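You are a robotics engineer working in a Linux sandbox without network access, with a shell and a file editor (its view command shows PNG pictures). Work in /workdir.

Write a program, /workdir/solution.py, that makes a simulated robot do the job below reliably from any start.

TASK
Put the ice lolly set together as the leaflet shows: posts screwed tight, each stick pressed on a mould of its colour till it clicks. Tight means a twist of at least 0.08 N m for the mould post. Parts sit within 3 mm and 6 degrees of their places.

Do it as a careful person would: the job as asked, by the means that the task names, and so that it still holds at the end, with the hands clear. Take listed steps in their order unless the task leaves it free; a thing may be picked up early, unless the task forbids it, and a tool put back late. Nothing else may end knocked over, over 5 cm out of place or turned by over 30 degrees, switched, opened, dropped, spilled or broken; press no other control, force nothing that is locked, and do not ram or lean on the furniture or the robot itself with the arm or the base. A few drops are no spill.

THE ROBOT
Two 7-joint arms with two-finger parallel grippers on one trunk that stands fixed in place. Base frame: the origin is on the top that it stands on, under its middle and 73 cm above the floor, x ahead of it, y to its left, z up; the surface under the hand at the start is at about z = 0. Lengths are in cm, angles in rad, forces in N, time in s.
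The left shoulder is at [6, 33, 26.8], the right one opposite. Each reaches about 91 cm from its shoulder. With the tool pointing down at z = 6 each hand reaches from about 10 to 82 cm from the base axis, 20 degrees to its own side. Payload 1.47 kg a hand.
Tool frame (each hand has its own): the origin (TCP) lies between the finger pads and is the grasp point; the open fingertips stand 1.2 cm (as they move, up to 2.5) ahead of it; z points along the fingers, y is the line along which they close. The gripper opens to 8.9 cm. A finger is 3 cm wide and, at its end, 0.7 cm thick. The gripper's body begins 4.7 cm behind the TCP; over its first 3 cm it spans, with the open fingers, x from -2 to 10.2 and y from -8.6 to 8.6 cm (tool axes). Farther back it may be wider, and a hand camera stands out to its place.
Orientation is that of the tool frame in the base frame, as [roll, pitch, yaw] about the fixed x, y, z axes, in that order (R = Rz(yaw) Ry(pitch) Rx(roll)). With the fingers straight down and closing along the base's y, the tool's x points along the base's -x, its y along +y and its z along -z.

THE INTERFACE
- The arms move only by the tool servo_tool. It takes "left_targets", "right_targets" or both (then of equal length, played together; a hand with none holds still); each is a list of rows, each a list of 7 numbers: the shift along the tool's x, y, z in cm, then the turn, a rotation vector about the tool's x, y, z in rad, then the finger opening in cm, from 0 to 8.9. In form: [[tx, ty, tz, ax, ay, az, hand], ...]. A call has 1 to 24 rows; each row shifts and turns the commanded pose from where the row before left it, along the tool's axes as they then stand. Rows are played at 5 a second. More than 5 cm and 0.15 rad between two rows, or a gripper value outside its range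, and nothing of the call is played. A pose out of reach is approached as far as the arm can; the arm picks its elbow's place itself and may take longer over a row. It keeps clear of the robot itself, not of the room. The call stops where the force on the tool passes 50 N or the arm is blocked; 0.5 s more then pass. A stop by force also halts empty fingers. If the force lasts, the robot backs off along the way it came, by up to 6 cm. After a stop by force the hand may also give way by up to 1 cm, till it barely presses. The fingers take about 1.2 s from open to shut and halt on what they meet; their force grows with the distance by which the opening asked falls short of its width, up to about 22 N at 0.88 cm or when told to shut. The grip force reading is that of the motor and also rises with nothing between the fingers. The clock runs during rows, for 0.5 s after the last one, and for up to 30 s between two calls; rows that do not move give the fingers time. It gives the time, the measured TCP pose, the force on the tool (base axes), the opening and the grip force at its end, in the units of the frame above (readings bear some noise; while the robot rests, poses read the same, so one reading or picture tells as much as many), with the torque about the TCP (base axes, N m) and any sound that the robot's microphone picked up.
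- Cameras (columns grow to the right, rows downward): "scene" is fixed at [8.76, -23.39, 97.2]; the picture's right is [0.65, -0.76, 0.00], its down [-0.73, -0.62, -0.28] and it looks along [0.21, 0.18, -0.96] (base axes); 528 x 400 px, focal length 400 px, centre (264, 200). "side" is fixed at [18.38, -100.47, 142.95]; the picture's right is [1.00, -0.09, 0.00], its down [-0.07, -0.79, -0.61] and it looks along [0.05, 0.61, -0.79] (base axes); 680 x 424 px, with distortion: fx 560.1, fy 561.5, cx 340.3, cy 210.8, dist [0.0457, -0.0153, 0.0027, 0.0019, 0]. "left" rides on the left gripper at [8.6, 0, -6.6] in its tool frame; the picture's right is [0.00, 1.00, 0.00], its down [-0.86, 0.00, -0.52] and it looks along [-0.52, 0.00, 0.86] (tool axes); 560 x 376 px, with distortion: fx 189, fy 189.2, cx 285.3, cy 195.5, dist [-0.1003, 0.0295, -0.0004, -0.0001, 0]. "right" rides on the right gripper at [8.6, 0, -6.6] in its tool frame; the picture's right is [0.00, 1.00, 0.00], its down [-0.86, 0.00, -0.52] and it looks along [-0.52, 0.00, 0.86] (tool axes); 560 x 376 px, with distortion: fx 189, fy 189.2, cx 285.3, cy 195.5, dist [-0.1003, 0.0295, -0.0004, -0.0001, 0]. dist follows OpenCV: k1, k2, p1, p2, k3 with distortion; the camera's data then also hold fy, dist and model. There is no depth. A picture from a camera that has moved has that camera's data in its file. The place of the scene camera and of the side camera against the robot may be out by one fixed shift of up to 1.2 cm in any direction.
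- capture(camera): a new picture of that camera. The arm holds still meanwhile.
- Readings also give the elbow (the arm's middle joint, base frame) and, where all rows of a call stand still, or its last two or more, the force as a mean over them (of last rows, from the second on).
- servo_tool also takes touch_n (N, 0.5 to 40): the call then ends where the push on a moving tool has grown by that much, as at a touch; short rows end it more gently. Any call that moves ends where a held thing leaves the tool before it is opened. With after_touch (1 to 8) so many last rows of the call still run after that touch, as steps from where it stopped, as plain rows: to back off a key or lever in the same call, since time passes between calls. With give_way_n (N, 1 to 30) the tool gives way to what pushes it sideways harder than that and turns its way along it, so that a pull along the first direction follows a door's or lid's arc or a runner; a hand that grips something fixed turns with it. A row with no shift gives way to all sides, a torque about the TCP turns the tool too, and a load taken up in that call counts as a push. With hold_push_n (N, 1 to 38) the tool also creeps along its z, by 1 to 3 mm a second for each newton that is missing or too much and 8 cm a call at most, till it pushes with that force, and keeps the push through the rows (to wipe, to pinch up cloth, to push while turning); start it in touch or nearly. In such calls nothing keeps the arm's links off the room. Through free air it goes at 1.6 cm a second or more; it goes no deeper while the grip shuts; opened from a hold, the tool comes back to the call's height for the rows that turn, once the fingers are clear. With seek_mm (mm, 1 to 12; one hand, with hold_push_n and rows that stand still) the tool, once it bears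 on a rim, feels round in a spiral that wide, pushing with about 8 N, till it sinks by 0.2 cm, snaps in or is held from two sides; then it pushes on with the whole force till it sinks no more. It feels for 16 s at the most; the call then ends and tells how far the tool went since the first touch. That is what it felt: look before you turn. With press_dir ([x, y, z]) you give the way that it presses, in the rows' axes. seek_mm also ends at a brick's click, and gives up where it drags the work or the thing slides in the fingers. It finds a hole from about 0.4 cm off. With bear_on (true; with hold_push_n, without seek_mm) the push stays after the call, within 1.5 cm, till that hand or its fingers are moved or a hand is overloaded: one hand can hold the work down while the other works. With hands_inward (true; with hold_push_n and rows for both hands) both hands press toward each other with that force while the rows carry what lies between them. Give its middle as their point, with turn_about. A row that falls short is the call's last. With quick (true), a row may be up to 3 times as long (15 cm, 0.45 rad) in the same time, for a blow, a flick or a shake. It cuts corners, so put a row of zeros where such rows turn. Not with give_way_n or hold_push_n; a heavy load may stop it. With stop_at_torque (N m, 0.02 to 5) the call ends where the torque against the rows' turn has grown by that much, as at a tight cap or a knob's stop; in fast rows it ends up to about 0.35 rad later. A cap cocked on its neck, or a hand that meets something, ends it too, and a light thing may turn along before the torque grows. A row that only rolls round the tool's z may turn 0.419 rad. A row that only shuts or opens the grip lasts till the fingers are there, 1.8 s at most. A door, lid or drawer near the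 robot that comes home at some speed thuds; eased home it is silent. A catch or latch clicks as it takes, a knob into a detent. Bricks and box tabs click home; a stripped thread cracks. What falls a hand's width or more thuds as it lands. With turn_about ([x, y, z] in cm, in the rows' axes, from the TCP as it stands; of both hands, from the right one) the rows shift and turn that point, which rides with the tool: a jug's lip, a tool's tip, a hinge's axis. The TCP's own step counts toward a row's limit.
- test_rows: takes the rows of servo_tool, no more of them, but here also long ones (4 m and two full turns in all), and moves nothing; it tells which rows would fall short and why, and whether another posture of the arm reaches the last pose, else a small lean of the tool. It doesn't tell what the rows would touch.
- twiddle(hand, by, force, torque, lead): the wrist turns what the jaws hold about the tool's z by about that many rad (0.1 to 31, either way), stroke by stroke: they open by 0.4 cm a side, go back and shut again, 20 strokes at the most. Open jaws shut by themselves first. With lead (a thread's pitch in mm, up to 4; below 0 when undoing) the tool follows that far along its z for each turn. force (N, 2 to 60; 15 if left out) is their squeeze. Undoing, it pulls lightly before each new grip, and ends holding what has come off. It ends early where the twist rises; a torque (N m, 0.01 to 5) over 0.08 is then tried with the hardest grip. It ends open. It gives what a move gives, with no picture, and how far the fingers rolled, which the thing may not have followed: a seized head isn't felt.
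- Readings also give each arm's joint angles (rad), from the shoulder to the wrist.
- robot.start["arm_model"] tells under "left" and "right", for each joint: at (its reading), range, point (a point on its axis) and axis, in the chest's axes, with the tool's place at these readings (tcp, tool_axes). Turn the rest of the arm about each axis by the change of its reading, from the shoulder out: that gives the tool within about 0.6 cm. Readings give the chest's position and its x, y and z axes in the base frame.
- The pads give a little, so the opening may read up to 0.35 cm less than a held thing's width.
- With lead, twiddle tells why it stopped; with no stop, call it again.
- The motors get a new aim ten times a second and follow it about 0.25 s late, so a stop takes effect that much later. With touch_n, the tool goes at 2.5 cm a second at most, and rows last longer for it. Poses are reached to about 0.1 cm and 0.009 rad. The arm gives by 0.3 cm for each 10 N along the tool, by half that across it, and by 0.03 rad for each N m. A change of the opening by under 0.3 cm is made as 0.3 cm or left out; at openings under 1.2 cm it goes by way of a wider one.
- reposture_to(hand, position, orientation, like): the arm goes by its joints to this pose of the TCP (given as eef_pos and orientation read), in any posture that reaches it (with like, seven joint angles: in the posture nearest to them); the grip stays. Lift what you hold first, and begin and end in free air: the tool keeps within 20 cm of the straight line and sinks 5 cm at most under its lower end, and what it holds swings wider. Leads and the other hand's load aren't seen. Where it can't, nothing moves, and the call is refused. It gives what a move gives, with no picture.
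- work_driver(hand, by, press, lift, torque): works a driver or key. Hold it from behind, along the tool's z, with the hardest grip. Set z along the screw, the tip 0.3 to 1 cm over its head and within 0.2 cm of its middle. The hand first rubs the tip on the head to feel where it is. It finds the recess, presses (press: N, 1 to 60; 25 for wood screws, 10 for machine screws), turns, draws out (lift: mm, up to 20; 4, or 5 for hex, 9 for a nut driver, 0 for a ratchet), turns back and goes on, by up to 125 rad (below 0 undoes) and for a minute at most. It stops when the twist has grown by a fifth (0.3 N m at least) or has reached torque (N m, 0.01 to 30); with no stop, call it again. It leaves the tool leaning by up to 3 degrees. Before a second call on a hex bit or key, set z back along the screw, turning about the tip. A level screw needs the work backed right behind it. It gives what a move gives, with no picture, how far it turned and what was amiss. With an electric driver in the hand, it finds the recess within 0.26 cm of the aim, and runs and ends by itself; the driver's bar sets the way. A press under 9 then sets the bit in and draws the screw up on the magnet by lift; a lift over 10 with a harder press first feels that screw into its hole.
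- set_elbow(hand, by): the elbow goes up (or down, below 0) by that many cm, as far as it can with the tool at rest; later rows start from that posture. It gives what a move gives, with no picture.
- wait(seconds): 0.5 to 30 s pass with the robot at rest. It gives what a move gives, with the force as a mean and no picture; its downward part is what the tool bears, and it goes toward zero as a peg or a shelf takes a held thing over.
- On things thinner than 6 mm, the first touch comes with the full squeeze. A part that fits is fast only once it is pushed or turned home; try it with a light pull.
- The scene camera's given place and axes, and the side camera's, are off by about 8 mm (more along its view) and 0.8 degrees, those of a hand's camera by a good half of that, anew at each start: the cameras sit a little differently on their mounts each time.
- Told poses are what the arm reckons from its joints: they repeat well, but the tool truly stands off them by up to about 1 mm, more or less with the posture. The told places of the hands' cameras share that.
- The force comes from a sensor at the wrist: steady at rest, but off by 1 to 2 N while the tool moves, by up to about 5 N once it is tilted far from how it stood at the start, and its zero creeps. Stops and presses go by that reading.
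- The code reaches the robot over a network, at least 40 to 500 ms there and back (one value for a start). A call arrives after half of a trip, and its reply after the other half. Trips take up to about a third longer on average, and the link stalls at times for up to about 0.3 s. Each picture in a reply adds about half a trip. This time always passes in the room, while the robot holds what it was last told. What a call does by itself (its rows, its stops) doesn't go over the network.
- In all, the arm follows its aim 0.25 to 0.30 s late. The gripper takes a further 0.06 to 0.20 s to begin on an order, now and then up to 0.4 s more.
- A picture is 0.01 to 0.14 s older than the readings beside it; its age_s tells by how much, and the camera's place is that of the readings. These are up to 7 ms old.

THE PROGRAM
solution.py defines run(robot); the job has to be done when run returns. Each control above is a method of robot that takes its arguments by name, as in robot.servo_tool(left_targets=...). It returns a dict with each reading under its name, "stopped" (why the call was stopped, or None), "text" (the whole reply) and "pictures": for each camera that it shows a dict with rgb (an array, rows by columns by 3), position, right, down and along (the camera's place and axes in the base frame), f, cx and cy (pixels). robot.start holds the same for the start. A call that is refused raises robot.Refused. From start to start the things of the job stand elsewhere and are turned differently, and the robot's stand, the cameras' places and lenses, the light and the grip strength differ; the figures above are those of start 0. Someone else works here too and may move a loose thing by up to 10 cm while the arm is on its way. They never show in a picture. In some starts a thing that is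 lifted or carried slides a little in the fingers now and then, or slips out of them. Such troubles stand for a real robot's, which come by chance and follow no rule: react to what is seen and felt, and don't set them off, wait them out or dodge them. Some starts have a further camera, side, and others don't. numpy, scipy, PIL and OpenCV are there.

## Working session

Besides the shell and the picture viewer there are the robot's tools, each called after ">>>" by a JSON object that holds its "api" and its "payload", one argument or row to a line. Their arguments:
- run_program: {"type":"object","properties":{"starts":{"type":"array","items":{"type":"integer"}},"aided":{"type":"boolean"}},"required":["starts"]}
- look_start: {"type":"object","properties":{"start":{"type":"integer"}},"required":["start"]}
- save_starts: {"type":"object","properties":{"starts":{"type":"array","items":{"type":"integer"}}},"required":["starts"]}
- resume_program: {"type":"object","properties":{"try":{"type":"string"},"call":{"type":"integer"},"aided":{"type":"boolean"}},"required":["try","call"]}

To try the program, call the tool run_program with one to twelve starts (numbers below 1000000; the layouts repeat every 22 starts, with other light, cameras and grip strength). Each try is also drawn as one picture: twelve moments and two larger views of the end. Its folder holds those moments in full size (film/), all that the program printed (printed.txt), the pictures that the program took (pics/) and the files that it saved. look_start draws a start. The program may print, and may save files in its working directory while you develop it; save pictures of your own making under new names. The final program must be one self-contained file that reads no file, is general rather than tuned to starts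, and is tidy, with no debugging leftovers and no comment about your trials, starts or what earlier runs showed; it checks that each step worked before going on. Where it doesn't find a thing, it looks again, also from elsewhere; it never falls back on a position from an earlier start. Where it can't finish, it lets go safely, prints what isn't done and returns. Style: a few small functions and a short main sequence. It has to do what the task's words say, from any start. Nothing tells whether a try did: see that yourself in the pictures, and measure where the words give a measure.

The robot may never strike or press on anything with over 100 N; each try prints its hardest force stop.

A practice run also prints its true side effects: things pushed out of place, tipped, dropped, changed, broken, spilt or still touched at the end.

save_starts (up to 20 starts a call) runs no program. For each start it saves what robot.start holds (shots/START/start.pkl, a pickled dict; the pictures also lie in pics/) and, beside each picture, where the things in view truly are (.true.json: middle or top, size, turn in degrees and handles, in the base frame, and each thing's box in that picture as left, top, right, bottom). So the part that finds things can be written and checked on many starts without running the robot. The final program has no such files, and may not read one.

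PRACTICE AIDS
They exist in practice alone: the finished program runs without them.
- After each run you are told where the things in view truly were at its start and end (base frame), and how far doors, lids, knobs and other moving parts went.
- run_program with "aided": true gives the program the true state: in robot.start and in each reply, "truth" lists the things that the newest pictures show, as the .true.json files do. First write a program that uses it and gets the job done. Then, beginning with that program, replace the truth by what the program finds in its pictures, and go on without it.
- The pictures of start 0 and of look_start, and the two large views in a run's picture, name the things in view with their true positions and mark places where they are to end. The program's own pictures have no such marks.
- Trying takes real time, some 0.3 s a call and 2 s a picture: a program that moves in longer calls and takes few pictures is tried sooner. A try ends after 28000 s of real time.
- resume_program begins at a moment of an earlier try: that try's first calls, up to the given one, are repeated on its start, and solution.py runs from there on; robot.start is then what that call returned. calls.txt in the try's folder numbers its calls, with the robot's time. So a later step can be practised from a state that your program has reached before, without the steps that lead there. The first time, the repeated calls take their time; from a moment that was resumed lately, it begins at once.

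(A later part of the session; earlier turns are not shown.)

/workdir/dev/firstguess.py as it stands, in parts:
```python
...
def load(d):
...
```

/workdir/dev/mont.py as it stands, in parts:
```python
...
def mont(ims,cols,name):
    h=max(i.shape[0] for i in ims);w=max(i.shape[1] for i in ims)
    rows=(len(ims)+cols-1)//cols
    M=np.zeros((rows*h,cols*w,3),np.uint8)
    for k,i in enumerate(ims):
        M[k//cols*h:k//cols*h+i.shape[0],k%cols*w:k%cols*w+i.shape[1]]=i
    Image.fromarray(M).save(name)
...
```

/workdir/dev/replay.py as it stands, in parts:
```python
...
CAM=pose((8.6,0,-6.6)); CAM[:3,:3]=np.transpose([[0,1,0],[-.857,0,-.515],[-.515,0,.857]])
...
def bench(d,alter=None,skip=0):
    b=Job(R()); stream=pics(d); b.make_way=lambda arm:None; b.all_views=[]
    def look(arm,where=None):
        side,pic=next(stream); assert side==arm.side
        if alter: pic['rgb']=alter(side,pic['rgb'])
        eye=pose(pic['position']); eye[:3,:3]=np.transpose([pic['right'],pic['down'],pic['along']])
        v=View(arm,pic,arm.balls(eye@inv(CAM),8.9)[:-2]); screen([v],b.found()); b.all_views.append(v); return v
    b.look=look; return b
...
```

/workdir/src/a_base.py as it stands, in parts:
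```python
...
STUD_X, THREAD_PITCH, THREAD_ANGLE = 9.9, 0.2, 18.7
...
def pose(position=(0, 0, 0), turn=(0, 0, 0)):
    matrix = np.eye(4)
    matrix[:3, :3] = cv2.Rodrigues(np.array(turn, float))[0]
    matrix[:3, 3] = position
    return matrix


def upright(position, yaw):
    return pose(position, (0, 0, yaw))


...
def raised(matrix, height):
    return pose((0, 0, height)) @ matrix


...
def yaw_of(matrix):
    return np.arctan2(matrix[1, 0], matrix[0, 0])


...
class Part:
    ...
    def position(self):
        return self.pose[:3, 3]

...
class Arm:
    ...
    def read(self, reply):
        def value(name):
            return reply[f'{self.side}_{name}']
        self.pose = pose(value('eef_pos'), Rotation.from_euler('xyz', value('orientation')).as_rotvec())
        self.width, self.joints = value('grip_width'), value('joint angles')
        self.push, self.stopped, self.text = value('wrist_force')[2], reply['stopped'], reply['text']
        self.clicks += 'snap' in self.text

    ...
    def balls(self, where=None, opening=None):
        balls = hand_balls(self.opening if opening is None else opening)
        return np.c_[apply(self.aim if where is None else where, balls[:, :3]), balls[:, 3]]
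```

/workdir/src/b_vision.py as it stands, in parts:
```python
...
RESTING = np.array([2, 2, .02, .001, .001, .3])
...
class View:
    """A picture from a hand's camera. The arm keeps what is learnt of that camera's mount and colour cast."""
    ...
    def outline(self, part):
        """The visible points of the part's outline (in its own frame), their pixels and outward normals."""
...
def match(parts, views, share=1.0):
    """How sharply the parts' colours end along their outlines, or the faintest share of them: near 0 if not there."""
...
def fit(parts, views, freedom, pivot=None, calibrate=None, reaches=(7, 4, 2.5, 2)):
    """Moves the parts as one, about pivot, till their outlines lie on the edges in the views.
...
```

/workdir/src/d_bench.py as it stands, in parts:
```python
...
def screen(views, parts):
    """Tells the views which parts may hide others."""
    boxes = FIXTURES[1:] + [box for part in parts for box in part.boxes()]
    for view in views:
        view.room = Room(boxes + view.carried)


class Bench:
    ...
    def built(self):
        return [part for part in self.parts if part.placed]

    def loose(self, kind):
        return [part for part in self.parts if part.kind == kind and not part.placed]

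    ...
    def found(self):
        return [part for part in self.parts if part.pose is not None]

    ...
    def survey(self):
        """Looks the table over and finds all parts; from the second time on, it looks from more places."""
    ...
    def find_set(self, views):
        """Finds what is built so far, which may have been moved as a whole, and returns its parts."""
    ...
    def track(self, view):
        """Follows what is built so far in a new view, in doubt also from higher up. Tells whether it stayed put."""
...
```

View /workdir/v/ends089.png

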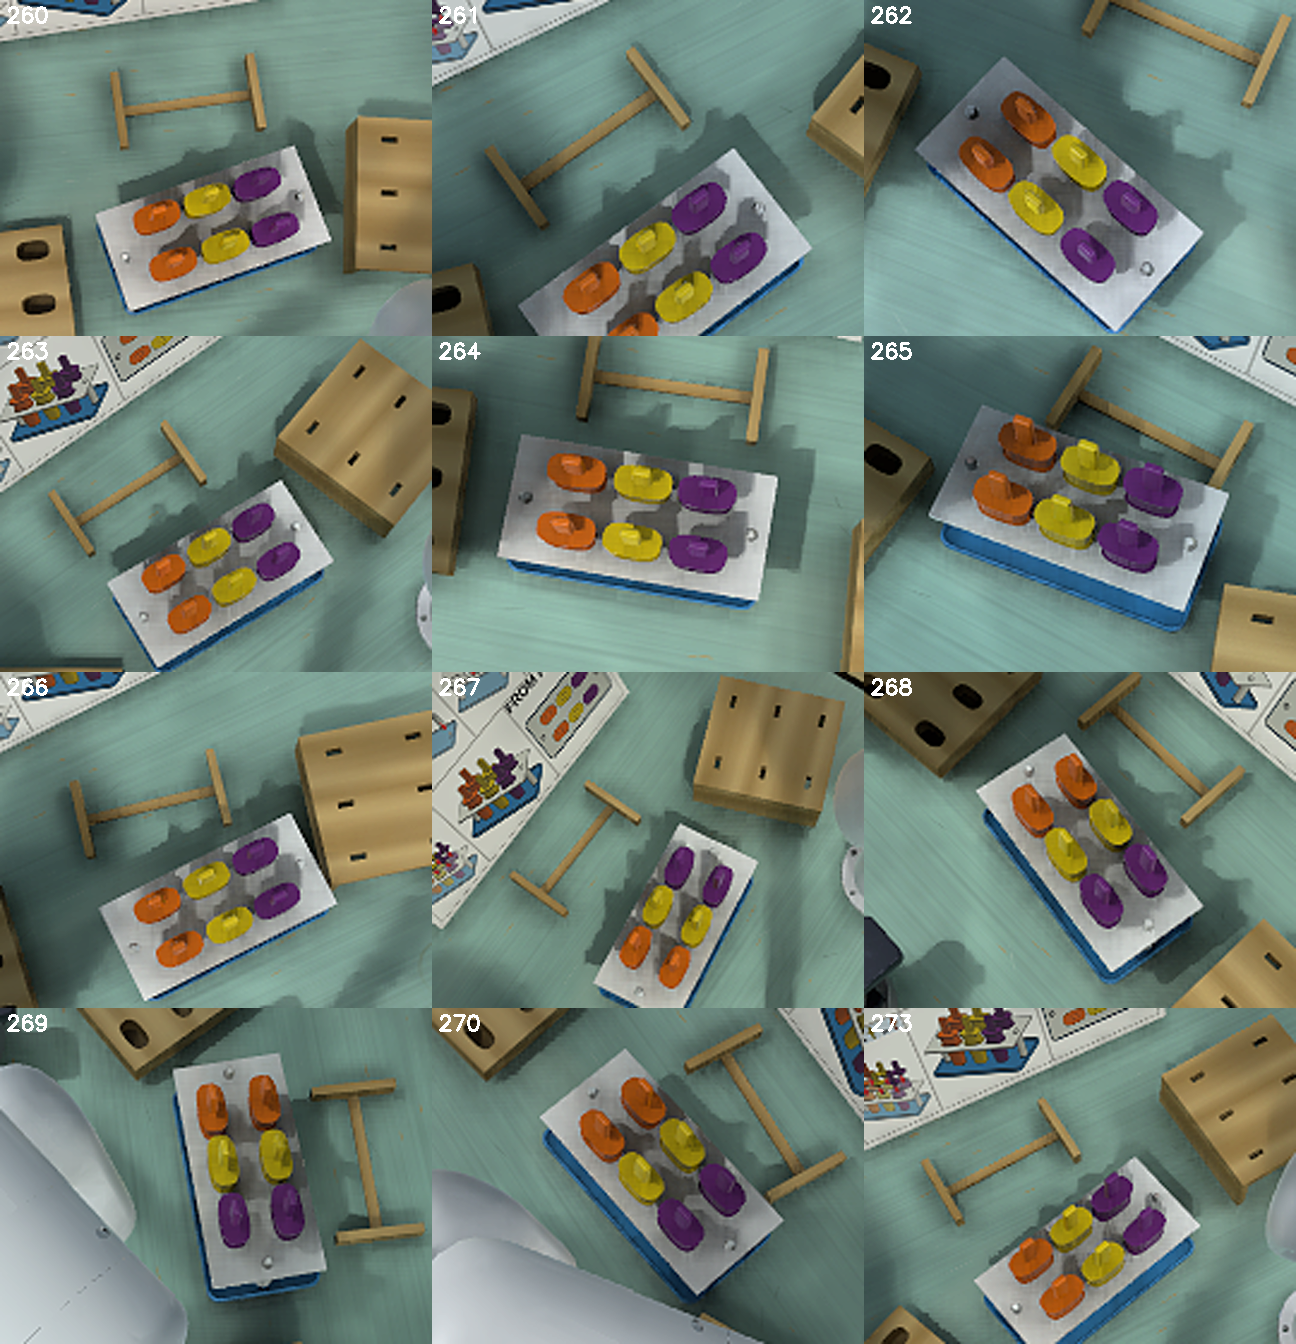

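```bash
cd /workdir && cat dev/spread.py; python dev/spread.py < dev/ends5.txt; ls dev; sed -n 185,225p runs/089_start262/calls.txt | tr '\n' ';'; echo; sed -n 155,190p runs/089_start269/calls.txt | tr '\n' ';'; ls runs/089_start262/pics | head -150 | tr '\n' ' '
```

```text
import sys, numpy as np
np.set_printoptions(precision=1, suppress=True, linewidth=170, floatmode='fixed')
slots = np.array([(x, y) for x in (-5.6, 0, 5.6) for y in (2.6, -2.6)]); M=[];S=[];D=[]
for line in sys.stdin:
    name, base, deck, moulds, posts, sticks = line.split('|')
    num = lambda s, n: np.array(s.split(), float).reshape(-1, n)
    b=num(base,3)[0]; p=num(posts,2); c=(b[:2]+p.sum(0))/3
    yp=np.degrees(np.arctan2(*(p[1]-p[0])[::-1])); yaw=np.radians(np.clip(yp,b[2]-.5,b[2]+.5)); R=np.array([[np.cos(yaw),-np.sin(yaw)],[np.sin(yaw),np.cos(yaw)]])
    def off(rows):
        l=(rows[:,:2]-c)@R; i=np.linalg.norm(slots[:,None]-l[None],axis=2).argmin(1); return 10*(l[i]-slots)
    m,s=off(num(moulds,3)),off(num(sticks,3)); d=10*(num(deck,3)[0,:2]-c)@R; M.append(m);S.append(s);D.append(d)
    print(name,'deck',d,'mould max %.1f stick max %.1f stick-mould %.1f'%tuple(np.linalg.norm(v,axis=1).max() for v in (m,s,s-m)),'stick x',s[:,0],'y',s[:,1])
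M,S=np.array(M),np.array(S)
for n,v in (('mould',M),('stick',S),('stick-mould',S-M)): print(n,'mean',v.mean((0,1)),'sd',v.std((0,1)).round(2).tolist(),'per slot x',v.mean(0)[:,0])
260 deck [ 0.3 -0.1] mould max 1.9 stick max 1.9 stick-mould 1.0 stick x [1.2 1.1 1.5 1.6 0.8 1.1] y [ 1.5  1.1  0.4  1.0 -0.5  1.1]
261 deck [ 0.7 -0.1] mould max 1.7 stick max 2.7 stick-mould 1.4 stick x [ 1.2  2.6  1.9  1.5 -0.3  1.1] y [ 0.2 -0.7  0.0  0.4  0.3 -0.6]
262 deck [ 0.4 -0.2] mould max 2.1 stick max 1.4 stick-mould 1.4 stick x [0.5 0.6 0.8 0.3 0.5 1.3] y [-0.5  1.2  0.7  1.1  0.7  0.5]
263 deck [0.6 0.7] mould max 2.2 stick max 1.4 stick-mould 1.4 stick x [-0.1  0.9  1.1  1.1  1.4  1.4] y [0.4 0.3 0.9 0.7 0.3 0.1]
264 deck [1.0 0.7] mould max 1.7 stick max 1.4 stick-mould 2.0 stick x [-0.6  0.6  1.4  0.6  0.4  0.6] y [-0.5  0.5 -0.4  0.7 -0.2 -0.2]
265 deck [ 1.0 -0.1] mould max 1.1 stick max 1.6 stick-mould 1.4 stick x [-0.0  1.3  1.3 -0.3 -0.1 -0.8] y [ 0.5  0.9 -1.0  0.8 -0.1  0.6]
266 deck [1.0 0.3] mould max 1.9 stick max 1.8 stick-mould 1.0 stick x [-0.3  0.3  0.7  0.3  0.7  0.4] y [0.8 1.8 0.3 0.3 0.9 0.8]
267 deck [ 0.7 -0.1] mould max 1.9 stick max 1.4 stick-mould 1.0 stick x [1.4 0.2 0.8 0.5 1.3 0.9] y [-0.2  0.6  0.1 -0.3  0.3 -0.1]
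268 deck [1.0 0.1] mould max 1.6 stick max 1.7 stick-mould 1.0 stick x [0.4 0.7 0.8 0.1 1.2 1.5] y [0.4 0.1 0.3 0.8 0.2 0.8]
269 deck [ 1.0 -0.4] mould max 2.0 stick max 2.2 stick-mould 1.0 stick x [0.9 0.0 1.9 0.1 1.9 2.1] y [-0.4 -0.4 -0.4  0.6 -0.4  0.6]
270 deck [0.1 1.0] mould max 1.9 stick max 1.2 stick-mould 2.0 stick x [ 1.0  0.2 -0.5 -0.3 -0.1  1.0] y [ 0.5  1.1  0.3  0.8 -0.1 -0.7]
273 deck [-0.0 -0.0] mould max 1.3 stick max 1.9 stick-mould 1.0 stick x [ 0.3  0.3 -0.4 -0.6 -0.1  1.8] y [ 0.4  0.2  0.7 -0.5  0.8  0.2]
mould mean [0.9 0.3] sd [0.7, 0.58] per slot x [0.8 0.7 0.8 1.0 1.0 1.0]
stick mean [0.7 0.3] sd [0.73, 0.56] per slot x [0.5 0.7 0.9 0.4 0.6 1.0]
stick-mould mean [-0.2  0.1] sd [0.77, 0.35] per slot x [-0.3 -0.0  0.2 -0.6 -0.3  0.0]
basepath.py
build.sh
cam0.py
data.py
droplab.py
drops.sh
e1.py
e10.py
e11.py
e12.py
e13.py
e2.py
e3.py
e4.py
e5.py
e6.py
e7.py
e8.py
e9.py
ends.py
ends.txt
ends2.txt
ends3.txt
ends4.txt
ends5.txt
ends_073.png
ends_077.png
ends_081.png
ends_082.png
ends_083.png
endviews.py
extra.py
fake.py
first_all.txt
firstguess.py
firstguess2.py
firstguess3.py
insp.py
insp2.py
insp3.py
insp4.py
insp5.py
insp6.py
insp7.py
kin0.py
lib0.py
measure.py
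mishaps.png
mkprobe.py
mont.py
offs.py
p_drag.py
p_lift.py
play.txt
probe_post.py
probe_press.py
rackhide.py
replay.py
replay2.py
resume.sh
s1.py
s10.py
s11.py
s12.py
s13.py
s14.py
s15.py
s16.py
s17.py
s2.py
s3.py
s4.py
s5.py
s6.py
s7.py
s8.py
s9.py
shim.py
show.py
showp.py
spread.py
strokes.txt
sum.sh
surv.py
t1.py
t2.py
t3.py
t4.py
t5.py
t6.py
t7.py
tab.py
twist.txt
v1.py
v2.py
v3.py
v4.py
v5.py
v6.py
v7.py
v8.py
v9.py
vis.py
w1.py
w10.py
w11.py
w2.py
w3.py
w4.py
w5.py
w6.py
w7.py
w8.py
w9.py
watch.py
yaws.py
yaws2.py
yaws3.py
185 335.2 s servo_tool;186 337.0 s servo_tool;187 338.3 s servo_tool;188 339.7 s servo_tool;189 341.0 s servo_tool;190 342.7 s servo_tool;191 344.0 s servo_tool;192 345.7 s servo_tool;193 347.0 s servo_tool;194 348.6 s servo_tool;195 349.9 s servo_tool;196 351.6 s servo_tool;197 352.8 s servo_tool;198 354.5 s servo_tool;199 355.8 s servo_tool;200 357.4 s servo_tool;201 358.6 s servo_tool;202 360.1 s servo_tool;203 361.4 s servo_tool;204 363.1 s servo_tool;205 364.4 s servo_tool;206 366.1 s servo_tool;207 367.4 s servo_tool;208 368.9 s servo_tool;209 370.2 s servo_tool;210 372.0 s servo_tool;211 373.6 s wait;212 374.7 s servo_tool;213 377.0 s servo_tool;214 378.1 s servo_tool;215 381.9 s servo_tool;216 382.8 s servo_tool;217 384.1 s servo_tool;218 385.4 s servo_tool;219 390.7 s servo_tool;220 392.3 s wait;221 395.8 s servo_tool;222 396.0 s capture;223 397.7 s servo_tool;224 397.9 s capture;225 400.1 s servo_tool;
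155 283.3 s servo_tool;156 285.8 s servo_tool;157 286.6 s servo_tool;158 288.0 s servo_tool;159 290.5 s servo_tool;160 292.0 s servo_tool;161 293.1 s servo_tool;162 294.7 s servo_tool;163 295.6 s servo_tool;164 296.9 s servo_tool;165 298.2 s servo_tool;166 298.4 s capture;167 298.9 s test_rows;168 299.1 s test_rows;169 299.3 s test_rows;170 299.5 s test_rows;171 301.5 s servo_tool;172 301.7 s capture;173 303.0 s servo_tool;174 305.6 s servo_tool;175 307.1 s servo_tool;176 308.2 s servo_tool;177 309.5 s servo_tool;178 311.2 s wait;179 312.1 s servo_tool;180 313.5 s servo_tool;181 314.8 s servo_tool;182 318.7 s servo_tool;183 320.4 s reposture_to;184 322.1 s wait;185 325.6 s servo_tool;186 325.8 s capture;187 327.7 s servo_tool;188 327.9 s capture;189 330.1 s servo_tool;190 330.3 s capture;000_left.json 000_left.png 000_right.json 000_right.png 000_scene.json 000_scene.png 000_side.json 000_side.png 013_left.json 013_left.png 015_left.json 015_left.png 021_right.json 021_right.png 023_right.json 023_right.png 026_right.json 026_right.png 028_right.json 028_right.png 031_right.json 031_right.png 033_right.json 033_right.png 040_left.json 040_left.png 043_left.json 043_left.png 045_left.json 045_left.png 048_left.json 048_left.png 055_left.json 055_left.png 067_left.json 067_left.png 070_left.json 070_left.png 123_left.json 123_left.png 132_right.json 132_right.png 145_right.json 145_right.png 185_right.json 185_right.png 187_right.json 187_right.png 193_right.json 193_right.png 200_right.json 200_right.png 202_right.json 202_right.png 204_right.json 204_right.png 258_left.json 258_left.png 260_left.json 260_left.png 262_left.json 262_left.png 265_left.json 265_left.png 267_left.json 267_left.png 269_left.json 269_left.png 273_right.json 273_right.png 275_right.json 275_right.png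 277_right.json 277_right.png 279_right.json 279_right.png 282_right.json 282_right.png 284_right.json 284_right.png 292_right.json 292_right.png 298_right.json 298_right.png 300_right.json 300_right.png 302_right.json 302_right.png 309_right.json 309_right.png 317_left.json 317_left.png 324_left.json 324_left.png 331_left.json 331_left.png 339_left.json 339_left.png 345_left.json 345_left.png 348_left.json 348_left.png 354_left.json 354_left.png 361_left.json 361_left.png 368_left.json 368_left.png 375_left.json 375_left.png 381_left.json 381_left.png 388_left.json 388_left.png 394_left.json 394_left.png 401_left.json 401_left.png 408_left.json 408_left.png 414_left.json 414_left.png 420_left.json 420_left.png 428_left.json 428_left.png 434_left.json 434_left.png 447_right.json 447_right.png 455_right.json 455_right.png 462_right.json 462_right.png 469_right.json 469_right.png 477_right.json 477_right.png 484_right.json 484_right.png 490_right.json 490_right.png 497_right.json 497_right.png 504_right.json 504_right.png 510_right.json 510_right.png 517_right.json 517_right.png 
```

View /workdir/runs/089_start262/film.png

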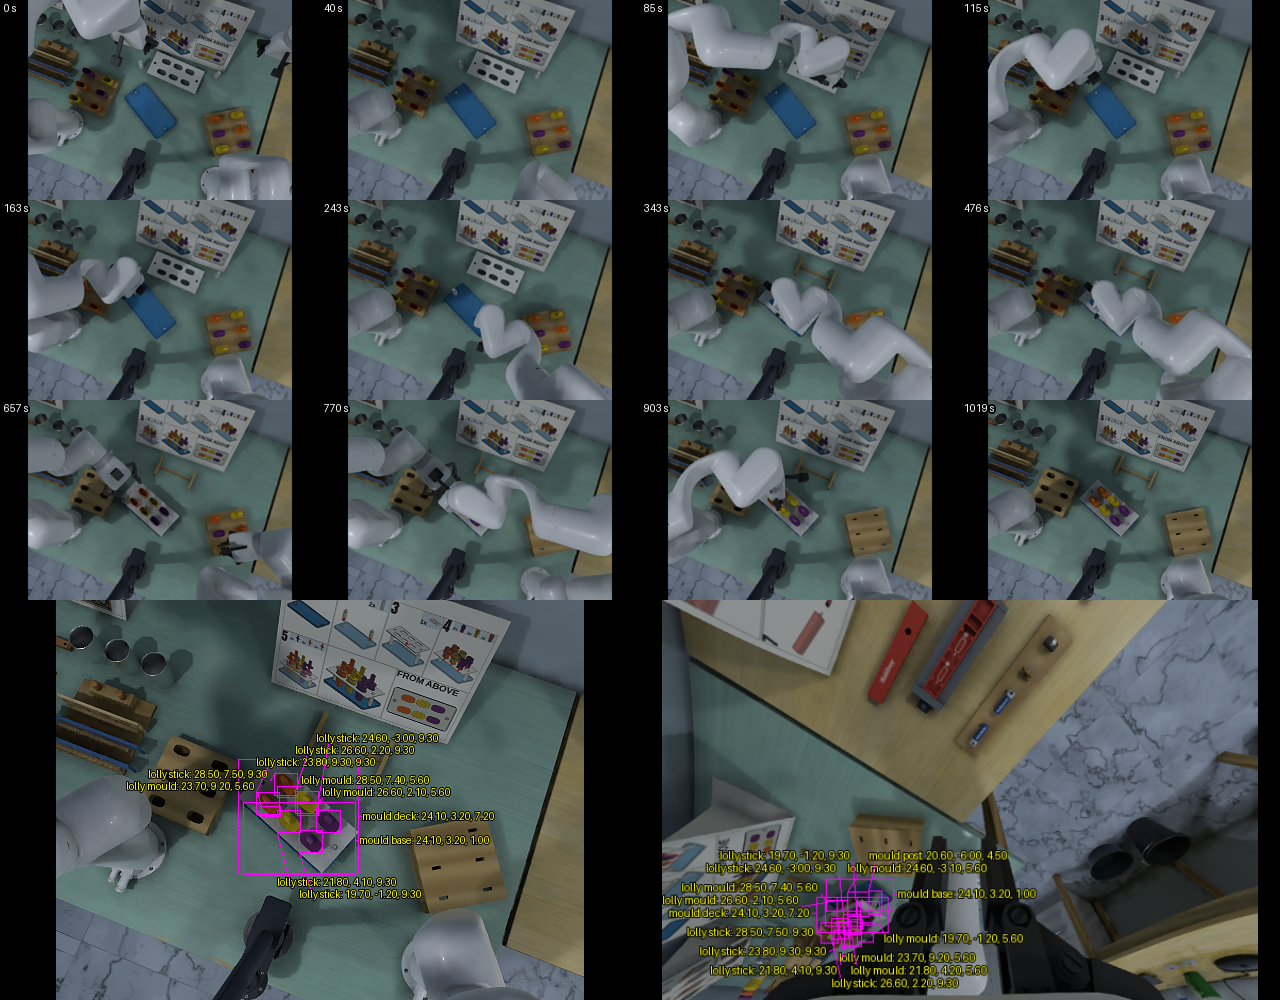

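View /workdir/runs/089_start269/film.png

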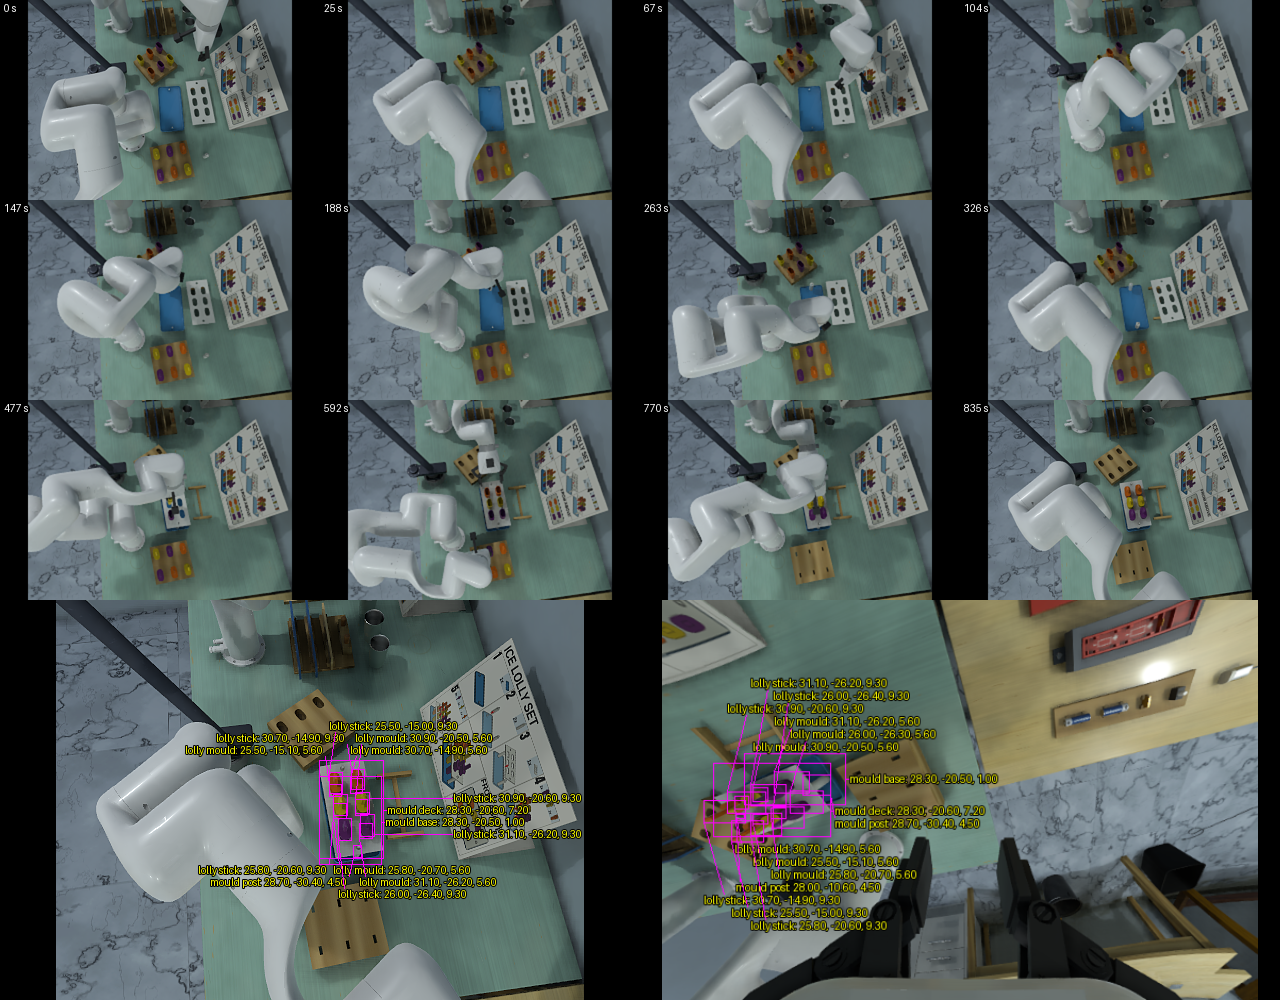

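```bash
cd /workdir && ls runs/089_start262/pics | grep png | tr '\n' ' ' | cut -c 1-2400; echo; ls runs/089_start269/pics | grep png | tr '\n' ' '; cat dev/mont.py; sed -n 160,186p runs/089_start262/calls.txt | tr '\n' ';'; echo; cat dev/replay2.py | head -60; ls runs/089_start262/film
```

```text
000_left.png 000_right.png 000_scene.png 000_side.png 013_left.png 015_left.png 021_right.png 023_right.png 026_right.png 028_right.png 031_right.png 033_right.png 040_left.png 043_left.png 045_left.png 048_left.png 055_left.png 067_left.png 070_left.png 123_left.png 132_right.png 145_right.png 185_right.png 187_right.png 193_right.png 200_right.png 202_right.png 204_right.png 258_left.png 260_left.png 262_left.png 265_left.png 267_left.png 269_left.png 273_right.png 275_right.png 277_right.png 279_right.png 282_right.png 284_right.png 292_right.png 298_right.png 300_right.png 302_right.png 309_right.png 317_left.png 324_left.png 331_left.png 339_left.png 345_left.png 348_left.png 354_left.png 361_left.png 368_left.png 375_left.png 381_left.png 388_left.png 394_left.png 401_left.png 408_left.png 414_left.png 420_left.png 428_left.png 434_left.png 447_right.png 455_right.png 462_right.png 469_right.png 477_right.png 484_right.png 490_right.png 497_right.png 504_right.png 510_right.png 517_right.png 519_right.png 528_right.png 530_right.png 537_right.png 543_right.png 546_right.png 553_right.png 559_right.png 566_right.png 568_right.png 576_right.png 578_right.png 589_left.png 591_left.png 593_left.png 596_left.png 598_left.png 600_left.png 605_left.png 614_left.png 618_left.png 627_left.png 629_left.png 634_left.png 643_left.png 647_left.png 656_left.png 658_left.png 660_left.png 662_left.png 664_left.png 666_left.png 668_left.png 

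000_left.png 000_right.png 000_scene.png 000_side.png 011_left.png 013_left.png 019_right.png 021_right.png 024_right.png 026_right.png 029_right.png 031_right.png 037_left.png 040_left.png 042_left.png 045_left.png 055_right.png 067_right.png 132_right.png 138_right.png 150_right.png 152_right.png 198_right.png 204_right.png 220_left.png 222_left.png 224_left.png 226_left.png 228_left.png 230_left.png 234_right.png 236_right.png 238_right.png 240_right.png 242_right.png 244_right.png 252_right.png 258_right.png 260_right.png 267_right.png 273_right.png 280_right.png 287_right.png 293_right.png 301_right.png 307_right.png 313_right.png 321_right.png 327_right.png 333_right.png 340_right.png 347_right.png 353_right.png 360_right.png 367_right.png 373_right.png 380_right.png 387_right.png 401_right.png 409_right.png 416_right.png 423_right.png 430_right.png 437_right.png 443_right.png 450_right.png 457_right.png 463_right.png 470_right.png 478_right.png 484_right.png 491_right.png 499_right.png 506_right.png 513_right.png 520_right.png 537_right.png 539_right.png 541_right.png 544_right.png 546_right.png 548_right.png import pickle,sys,numpy as np
from PIL import Image
def mont(ims,cols,name):
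    h=max(i.shape[0] for i in ims);w=max(i.shape[1] for i in ims)
    rows=(len(ims)+cols-1)//cols
    M=np.zeros((rows*h,cols*w,3),np.uint8)
    for k,i in enumerate(ims):
        M[k//cols*h:k//cols*h+i.shape[0],k%cols*w:k%cols*w+i.shape[1]]=i
    Image.fromarray(M).save(name)
if __name__=='__main__':
    S=[pickle.load(open(f'shots/{s}/start.pkl','rb')) for s in range(22)]
    mont([s['pictures']['scene']['rgb'] for s in S[:12]],4,'v/scene_a.png')
    mont([s['pictures']['scene']['rgb'] for s in S[12:]],4,'v/scene_b.png')
    mont([s['pictures']['left']['rgb'] for s in S[:12]],3,'v/left_a.png')
160 301.2 s test_rows;161 303.9 s servo_tool;162 304.0 s capture;163 305.5 s servo_tool;164 307.9 s servo_tool;165 309.4 s servo_tool;166 310.5 s servo_tool;167 311.8 s servo_tool;168 311.9 s capture;169 313.8 s servo_tool;170 313.9 s capture;171 316.8 s servo_tool;172 316.9 s capture;173 318.1 s servo_tool;174 319.6 s servo_tool;175 320.9 s servo_tool;176 322.4 s servo_tool;177 323.7 s servo_tool;178 325.4 s servo_tool;179 326.7 s servo_tool;180 328.4 s servo_tool;181 329.7 s servo_tool;182 331.0 s servo_tool;183 332.3 s servo_tool;184 333.9 s servo_tool;185 335.2 s servo_tool;186 337.0 s servo_tool;
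import sys; sys.path.insert(0,'/workdir/dev')
from replay import *
mode=sys.argv[1]
def alter_for(seed):
    rng=np.random.default_rng(seed); gain={s:rng.uniform(.55,1.35)*rng.uniform(.88,1.12,3) for s in('left','right')}; blur=rng.uniform(.3,1.0); noise=rng.uniform(2,7)
    def alter(side,rgb): return np.clip(cv2.GaussianBlur(rgb.astype(np.float32),(0,0),blur)*gain[side]+rng.normal(0,noise,rgb.shape),0,255).astype(np.uint8)
    return alter
oldgrade,oldguesses,oldfind=S.grade,Bench.guesses,Bench.find
for n,d in enumerate(sys.argv[2:]):
    if '246' in d: continue
    rec=[];grades=[];out=[]
    def grade(parts,views,*a,**k):
        g=oldgrade(parts,views,*a,**k); grades.append((g,parts[0])); return g
    def guesses(s,*a):
        for sc,g in oldguesses(s,*a): rec.append((sc,g)); yield sc,g
    def find(s,group,views,known):
        rec.clear(); oldfind(s,group,views,known)
        tot=[(sc+[x for x,p in grades if p is g][-1],g.position[:2]) for sc,g in rec]
        true=min(max(t for t,p in tot if norm(p-q.position[:2])<.01) for q in group)
        junk=max([t for t,p in tot if all(norm(p-q.position[:2])>3.5 for q in group)])
        out.append('%s %.2f/%.2f'%(group[0].colour[0]+group[0].kind[:2],true,junk))
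    S.grade,Bench.guesses,Bench.find=grade,guesses,find
    t=time.process_time()
    b=bench(d,alter_for(n) if mode=='alter' else None)
    try: b.survey()
    except Trouble as e: print(d,'TROUBLE',e); continue
    dk=[max(g,0) for g,p in grades[:60]]; dk=np.add(dk[::2],dk[1::2]); ps=np.array([p.position[:2] for g,p in grades[:60:2]]); far=norm(ps-b.deck.position[:2],axis=1)>2.5
    P=np.array([p.position[:2] for p in b.parts]); f=f'/tmp/ref_{d[5:]}.npy'
    if mode=='plain': np.save(f,P); dev=0
    else: dev=norm(P[:,None]-np.load(f)[None],axis=2).min(1).max()
    print(d[5:],'deck %.2f/%.2f'%(dk.max(),dk[far].max()),*out,'dev %.2f'%dev,'%.0fs'%(time.process_time()-t),sep=' | ',flush=True)
00_0s.png
01_40s.png
02_85s.png
03_115s.png
04_163s.png
05_243s.png
06_343s.png
07_476s.png
08_657s.png
09_770s.png
10_903s.png
11_1019s.png
```

```bash
cd /workdir && python - <<'E'
import sys; sys.path.insert(0,'dev')
from mont import mont
import numpy as np, cv2
from PIL import Image
def L(d,n):
    im=np.array(Image.open(f'runs/089_start{d}/pics/{n}.png').convert('RGB')); im=np.ascontiguousarray(im)
    cv2.putText(im,f'{d} {n}',(5,18),0,.6,(255,255,0),2); return im
mont([L(262,n+'_right') for n in '185 187 193 200 202 204 292 298 300 302 309'.split()]+[L(269,'236_right')],3,'v/m262.png')
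E
cat dev/replay.py
```

```text
"""offline replay of the first survey from a run's pics; prints the rank and margin of each found part"""
import sys,glob,json,pickle,time,numpy as np,cv2
sys.path.insert(0,'/workdir'); import solution as S; from solution import *
np.set_printoptions(precision=1, suppress=True, linewidth=200)
CAM=pose((8.6,0,-6.6)); CAM[:3,:3]=np.transpose([[0,1,0],[-.857,0,-.515],[-.515,0,.857]])
class R:
    start=pickle.load(open(sorted(glob.glob('/workdir/shots/*/start.pkl'))[0],'rb'))
def pics(d):
    for f in sorted(glob.glob(d+'/pics/[0-9]*_*.png')):
        if '/000_' in f: continue
        j=json.load(open(f[:-4]+'.json')); j=j.get('camera',j) if isinstance(j.get('camera'),dict) else j
        yield f.split('_')[-1][:-4],dict(j,rgb=cv2.imread(f)[...,::-1].copy())
def bench(d,alter=None,skip=0):
    b=Job(R()); stream=pics(d); b.make_way=lambda arm:None; b.all_views=[]
    def look(arm,where=None):
        side,pic=next(stream); assert side==arm.side
        if alter: pic['rgb']=alter(side,pic['rgb'])
        eye=pose(pic['position']); eye[:3,:3]=np.transpose([pic['right'],pic['down'],pic['along']])
        v=View(arm,pic,arm.balls(eye@inv(CAM),8.9)[:-2]); screen([v],b.found()); b.all_views.append(v); return v
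    b.look=look; return b
if __name__=='__main__':
  old=S.spots
  for d in sys.argv[1:]:
    if '246' in d: continue
    log={}
    def spots(like,views,allowed,count):
        out=list(old(like,views,allowed,12)); log[str(like)]=[(s,g.position[:2].copy()) for s,g in out]; return iter(out[:count])
    S.spots=spots; b=bench(d); b.survey(); out=[]
    for name,gs in log.items():
        mine=[p for p in b.parts if str(p)==name]
        ranks=[int(np.argmin([norm(g[1]-p.position[:2]) for g in gs])) for p in mine]
        junk=max([g[0] for g in gs if all(norm(g[1]-p.position[:2])>3.5 for p in mine)])
        out.append('%s %s %.2f/%.2f'%(name.split()[0][:3]+name.split()[1][:2],max(ranks),min(gs[r][0] for r in ranks),junk))
    print(d[5:],*out,sep=' | ',flush=True)
```

View /workdir/v/m262.png

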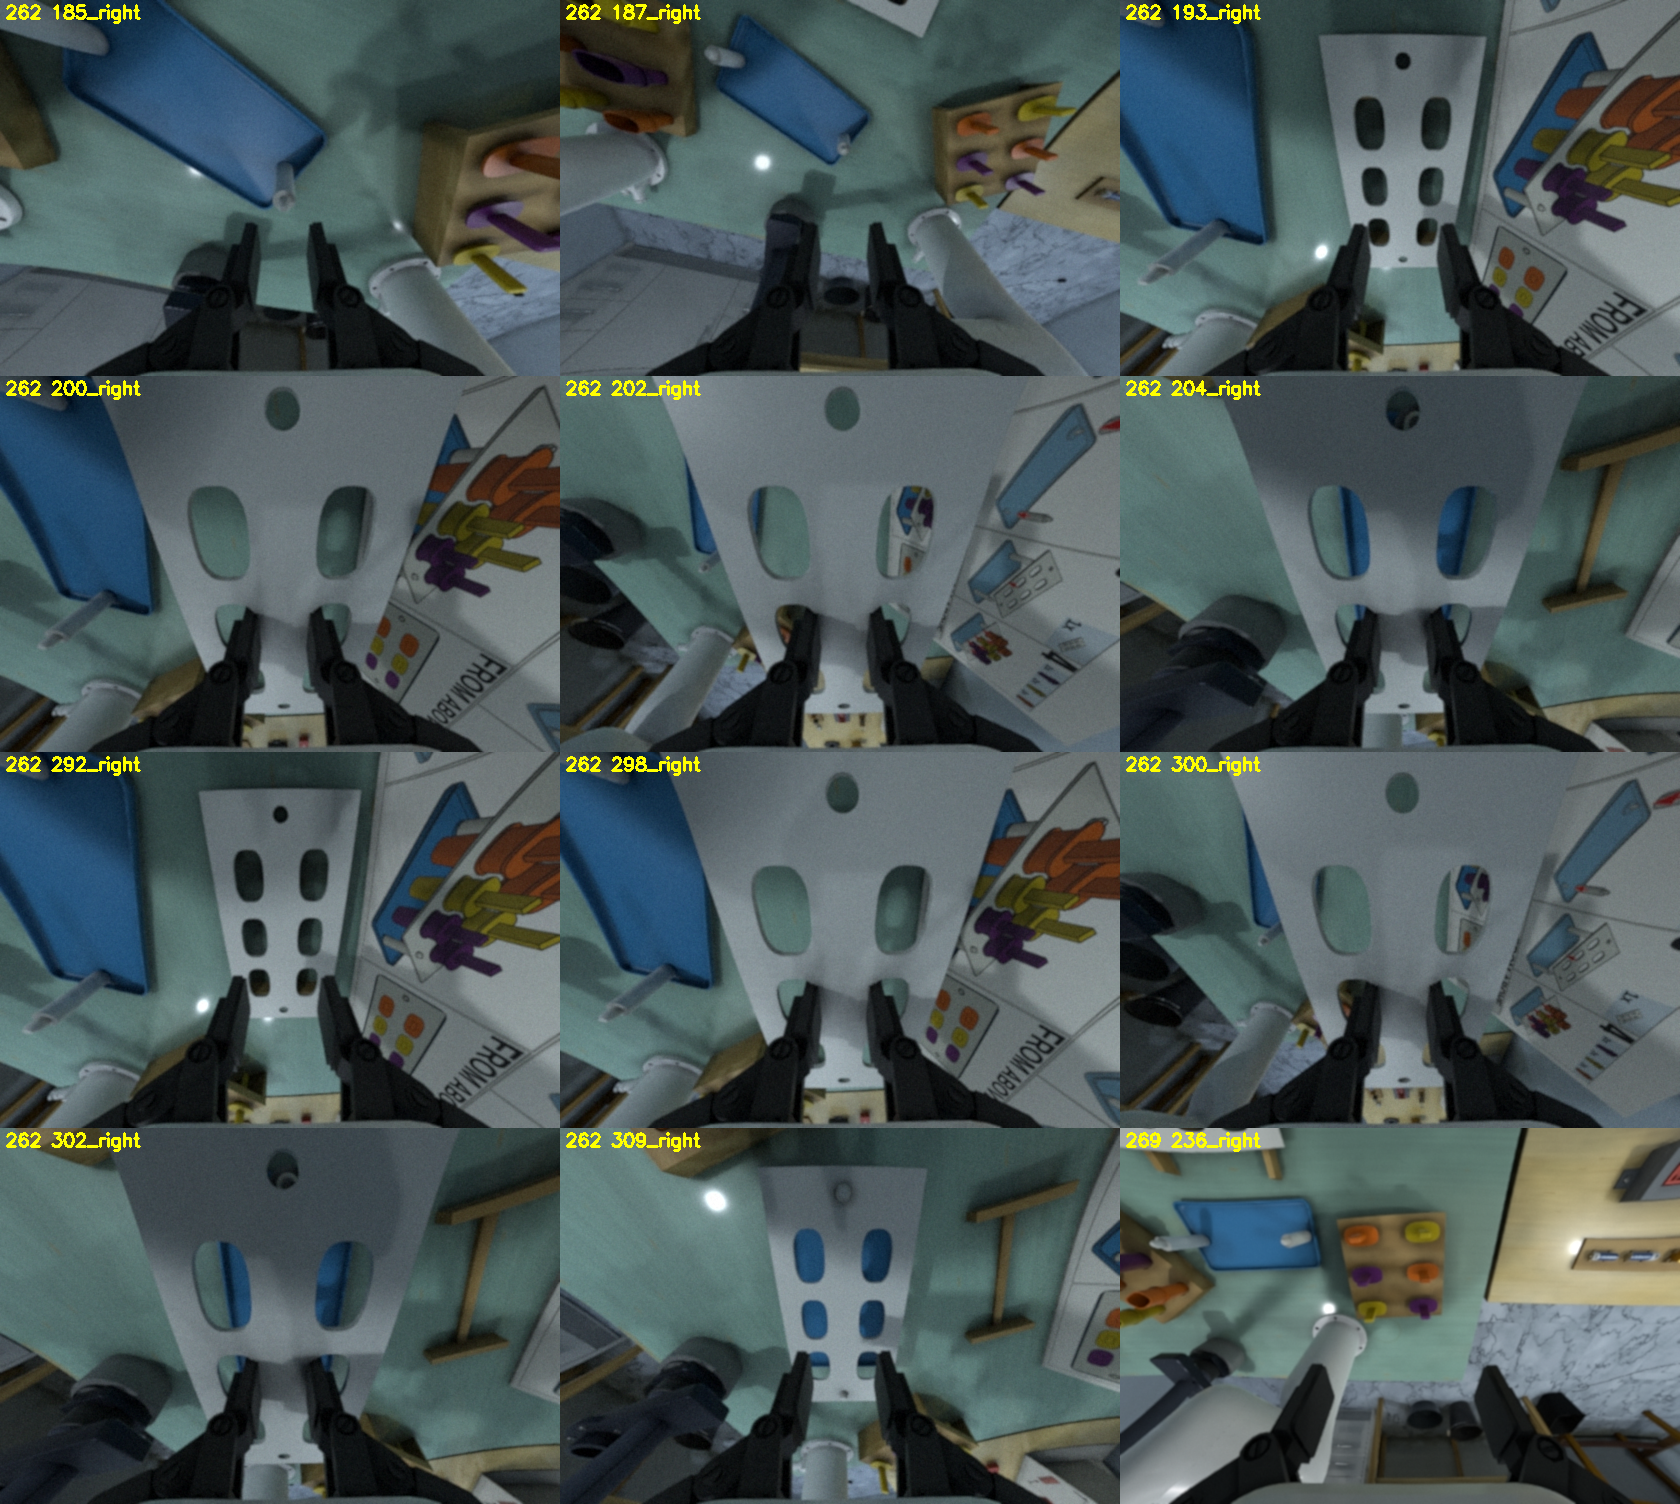

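```bash
cd /workdir && cat > dev/d262.py <<'E'
import sys; sys.path.insert(0,'/workdir/dev')
from replay import *
np.set_printoptions(precision=2)
d='runs/089_start262'
b=bench(d); b.survey()
print('mount',b.right.mount,b.left.mount)
def view(n,load=None,opening=3.0):
    f=f'{d}/pics/{n}.png'; j=json.load(open(f[:-4]+'.json')); j=j.get('camera',j) if isinstance(j.get('camera'),dict) else j
    pic=dict(j,rgb=cv2.imread(f)[...,::-1].copy()); arm=b.right if 'right' in n else b.left
    eye=pose(pic['position']); eye[:3,:3]=np.transpose([pic['right'],pic['down'],pic['along']])
    arm.pose=eye@inv(CAM); arm.load=load
    if load: load.pose=arm.pose@arm.held
    v=View(arm,pic,arm.balls(arm.pose,opening)[:-2]); screen([v],b.found()); return v
def show(t): print(t,b.base.position[:2],'%.2f'%np.degrees(yaw_of(b.base.pose)))
b.base.pose=upright((24.1,3.2,0),np.radians(69))
for p,x in zip(b.loose('post'),(STUD_X,-STUD_X)): p.pose=b.base.pose@pose((x,0,.8)); p.placed=True
deck0=b.deck.pose
def reset():
    T=upright((24.1,3.2,0),np.radians(69))@inv(b.base.pose)
    for p in b.built(): p.pose=T@p.pose
for n in '185_right 187_right 193_right 258_left 273_right 275_right 277_right 279_right 282_right 284_right 292_right'.split():
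    reset(); v=view(n); q=fit(b.built(),[v],RESTING,reaches=(12,7,4,2.5,2)); show(f'{n} q={q:.2f} third={match(b.built(),[v],1/3):.2f}')
# the first attempt, as the program did it
reset(); v1=view('185_right'); v2=view('187_right')
b.look=lambda arm,where=None: v2
b.sights=[]; print(b.track(v1)); show('after 185/187')
for look,n1,n2 in (('193_right','200_right','202_right'),('292_right','298_right','300_right')):
    v=view(look,opening=4.3); b.deck.pose=deck0; fit([b.deck],[v],RESTING)
    pick=raised(b.right.pose,-8); b.right.held=inv(pick)@b.deck.pose
    v1=view(n1,b.deck,2.9); v2=view(n2,b.deck,2.9); b.deck.pose=None
    show('before '+n1)
    b.deck.pose=b.right.pose@b.right.held
    b.look=lambda arm,where=None: v2
    print(b.track(v1)); show('after '+n1)
    b.right.load=None; reset(); b.sights=[]
for n in ('204_right','302_right'):
    v=view(n); print(n,'tool',b.right.pose[:3,3],'%.2f'%np.degrees(yaw_of(b.right.pose)))
E
python dev/d262.py
```

```text
mount [-0.07 -0.17  0.42 -0.01  0.01  0.  ] [ 0.25  0.31 -0.49 -0.01 -0.01 -0.  ]
185_right q=0.74 third=0.50 [23.81  3.09] 69.65
187_right q=0.84 third=0.57 [23.82  3.1 ] 69.62
193_right q=0.44 third=0.08 [23.66  3.25] 68.86
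258_left q=0.71 third=0.38 [23.94  3.28] 68.98
273_right q=0.85 third=0.48 [23.73  3.48] 69.48
275_right q=0.71 third=0.29 [23.77  3.38] 69.44
277_right q=0.81 third=0.44 [23.71  3.54] 69.22
279_right q=0.83 third=0.45 [23.78  3.35] 69.18
282_right q=0.84 third=0.52 [23.81  3.24] 69.55
284_right q=0.87 third=0.51 [23.66  3.36] 68.73
292_right q=0.50 third=0.14 [23.71  3.41] 68.58
True
after 185/187 [23.81  3.07] 69.65
before 200_right [23.81  3.07] 69.65
True
after 200_right [23.6   3.24] 71.13
before 298_right [24.1  3.2] 69.00
True
after 298_right [23.69  3.46] 69.51
204_right tool [23.62  3.25 11.63] 71.36
302_right tool [23.77  3.65 11.77] 69.56
```

```bash
cd /workdir && python - <<'E'
s=open('dev/d262.py').read()
s=s[:s.index("for n in '185_right 187")]
s+='''
reset(); a=view('185_right'); a2=view('187_right'); fit(b.built(),[a],RESTING); show('185')
good=b.base.pose
def put(w):
    T=w@inv(b.base.pose)
    for p in b.built(): p.pose=T@p.pose
v=view('193_right',opening=4.3); b.deck.pose=deck0; fit([b.deck],[v],RESTING)
pick=raised(b.right.pose,-8); b.right.held=inv(pick)@b.deck.pose
v1=view('200_right',b.deck,2.9); v2=view('202_right',b.deck,2.9)
q=fit(b.built(),[v1],RESTING,reaches=(12,7,4,2.5,2)); show('200 alone q=%.2f third=%.2f'%(q,match(b.built(),[v1],1/3)))
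b.find_set([v1,v2]); show('find_set'); fs=b.base.pose
for start,name in ((fs,'from find_set'),(good,'from before')):
  for reaches in ((3,2),(7,4,2.5,2)):
    for views,vn in (([v1,a],'200+185'),([v1,a,a2],'200+185+187')):
        put(start); screen(views,b.built()); q=fit(b.built(),views,RESTING,reaches=reaches); show(f'{name} {reaches} {vn} q={q:.2f} n={[sum(len(x.outline(p)[0]) for p in b.built()) for x in views]}')
from mont import mont
ims=[]
for w in (good,fs):
    put(w)
    for x in (a,v1,v2):
        im=cv2.resize(x.picture['rgb'],None,fx=2,fy=2); im=np.clip(im*1.5,0,255).astype(np.uint8)
        for p in b.built():
            for px in x.outline(p)[1]: cv2.circle(im,tuple(np.round((px+.5)*2-.5).astype(int).tolist()),1,(255,0,0),-1)
        ims.append(im[:560,:680])
mont(ims,3,'v/d262.png')
'''
open('dev/d262b.py','w').write(s)
E
python dev/d262b.py
```

```text
mount [-0.07 -0.17  0.42 -0.01  0.01  0.  ] [ 0.25  0.31 -0.49 -0.01 -0.01 -0.  ]
185 [23.81  3.09] 69.65
200 alone q=0.51 third=0.15 [23.61  3.29] 69.76
find_set [23.45  3.22] 71.01
from find_set (3, 2) 200+185 q=0.45 n=[170, 298] [23.59  3.24] 71.13
from find_set (3, 2) 200+185+187 q=0.51 n=[173, 299, 210] [23.61  3.18] 70.99
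from find_set (7, 4, 2.5, 2) 200+185 q=0.66 n=[177, 286] [23.81  3.13] 69.76
from find_set (7, 4, 2.5, 2) 200+185+187 q=0.74 n=[179, 286, 209] [23.81  3.09] 69.66
from before (3, 2) 200+185 q=0.66 n=[177, 286] [23.81  3.13] 69.75
from before (3, 2) 200+185+187 q=0.74 n=[179, 286, 210] [23.81  3.1 ] 69.65
from before (7, 4, 2.5, 2) 200+185 q=0.66 n=[177, 287] [23.81  3.13] 69.77
from before (7, 4, 2.5, 2) 200+185+187 q=0.74 n=[179, 286, 210] [23.81  3.1 ] 69.66
```

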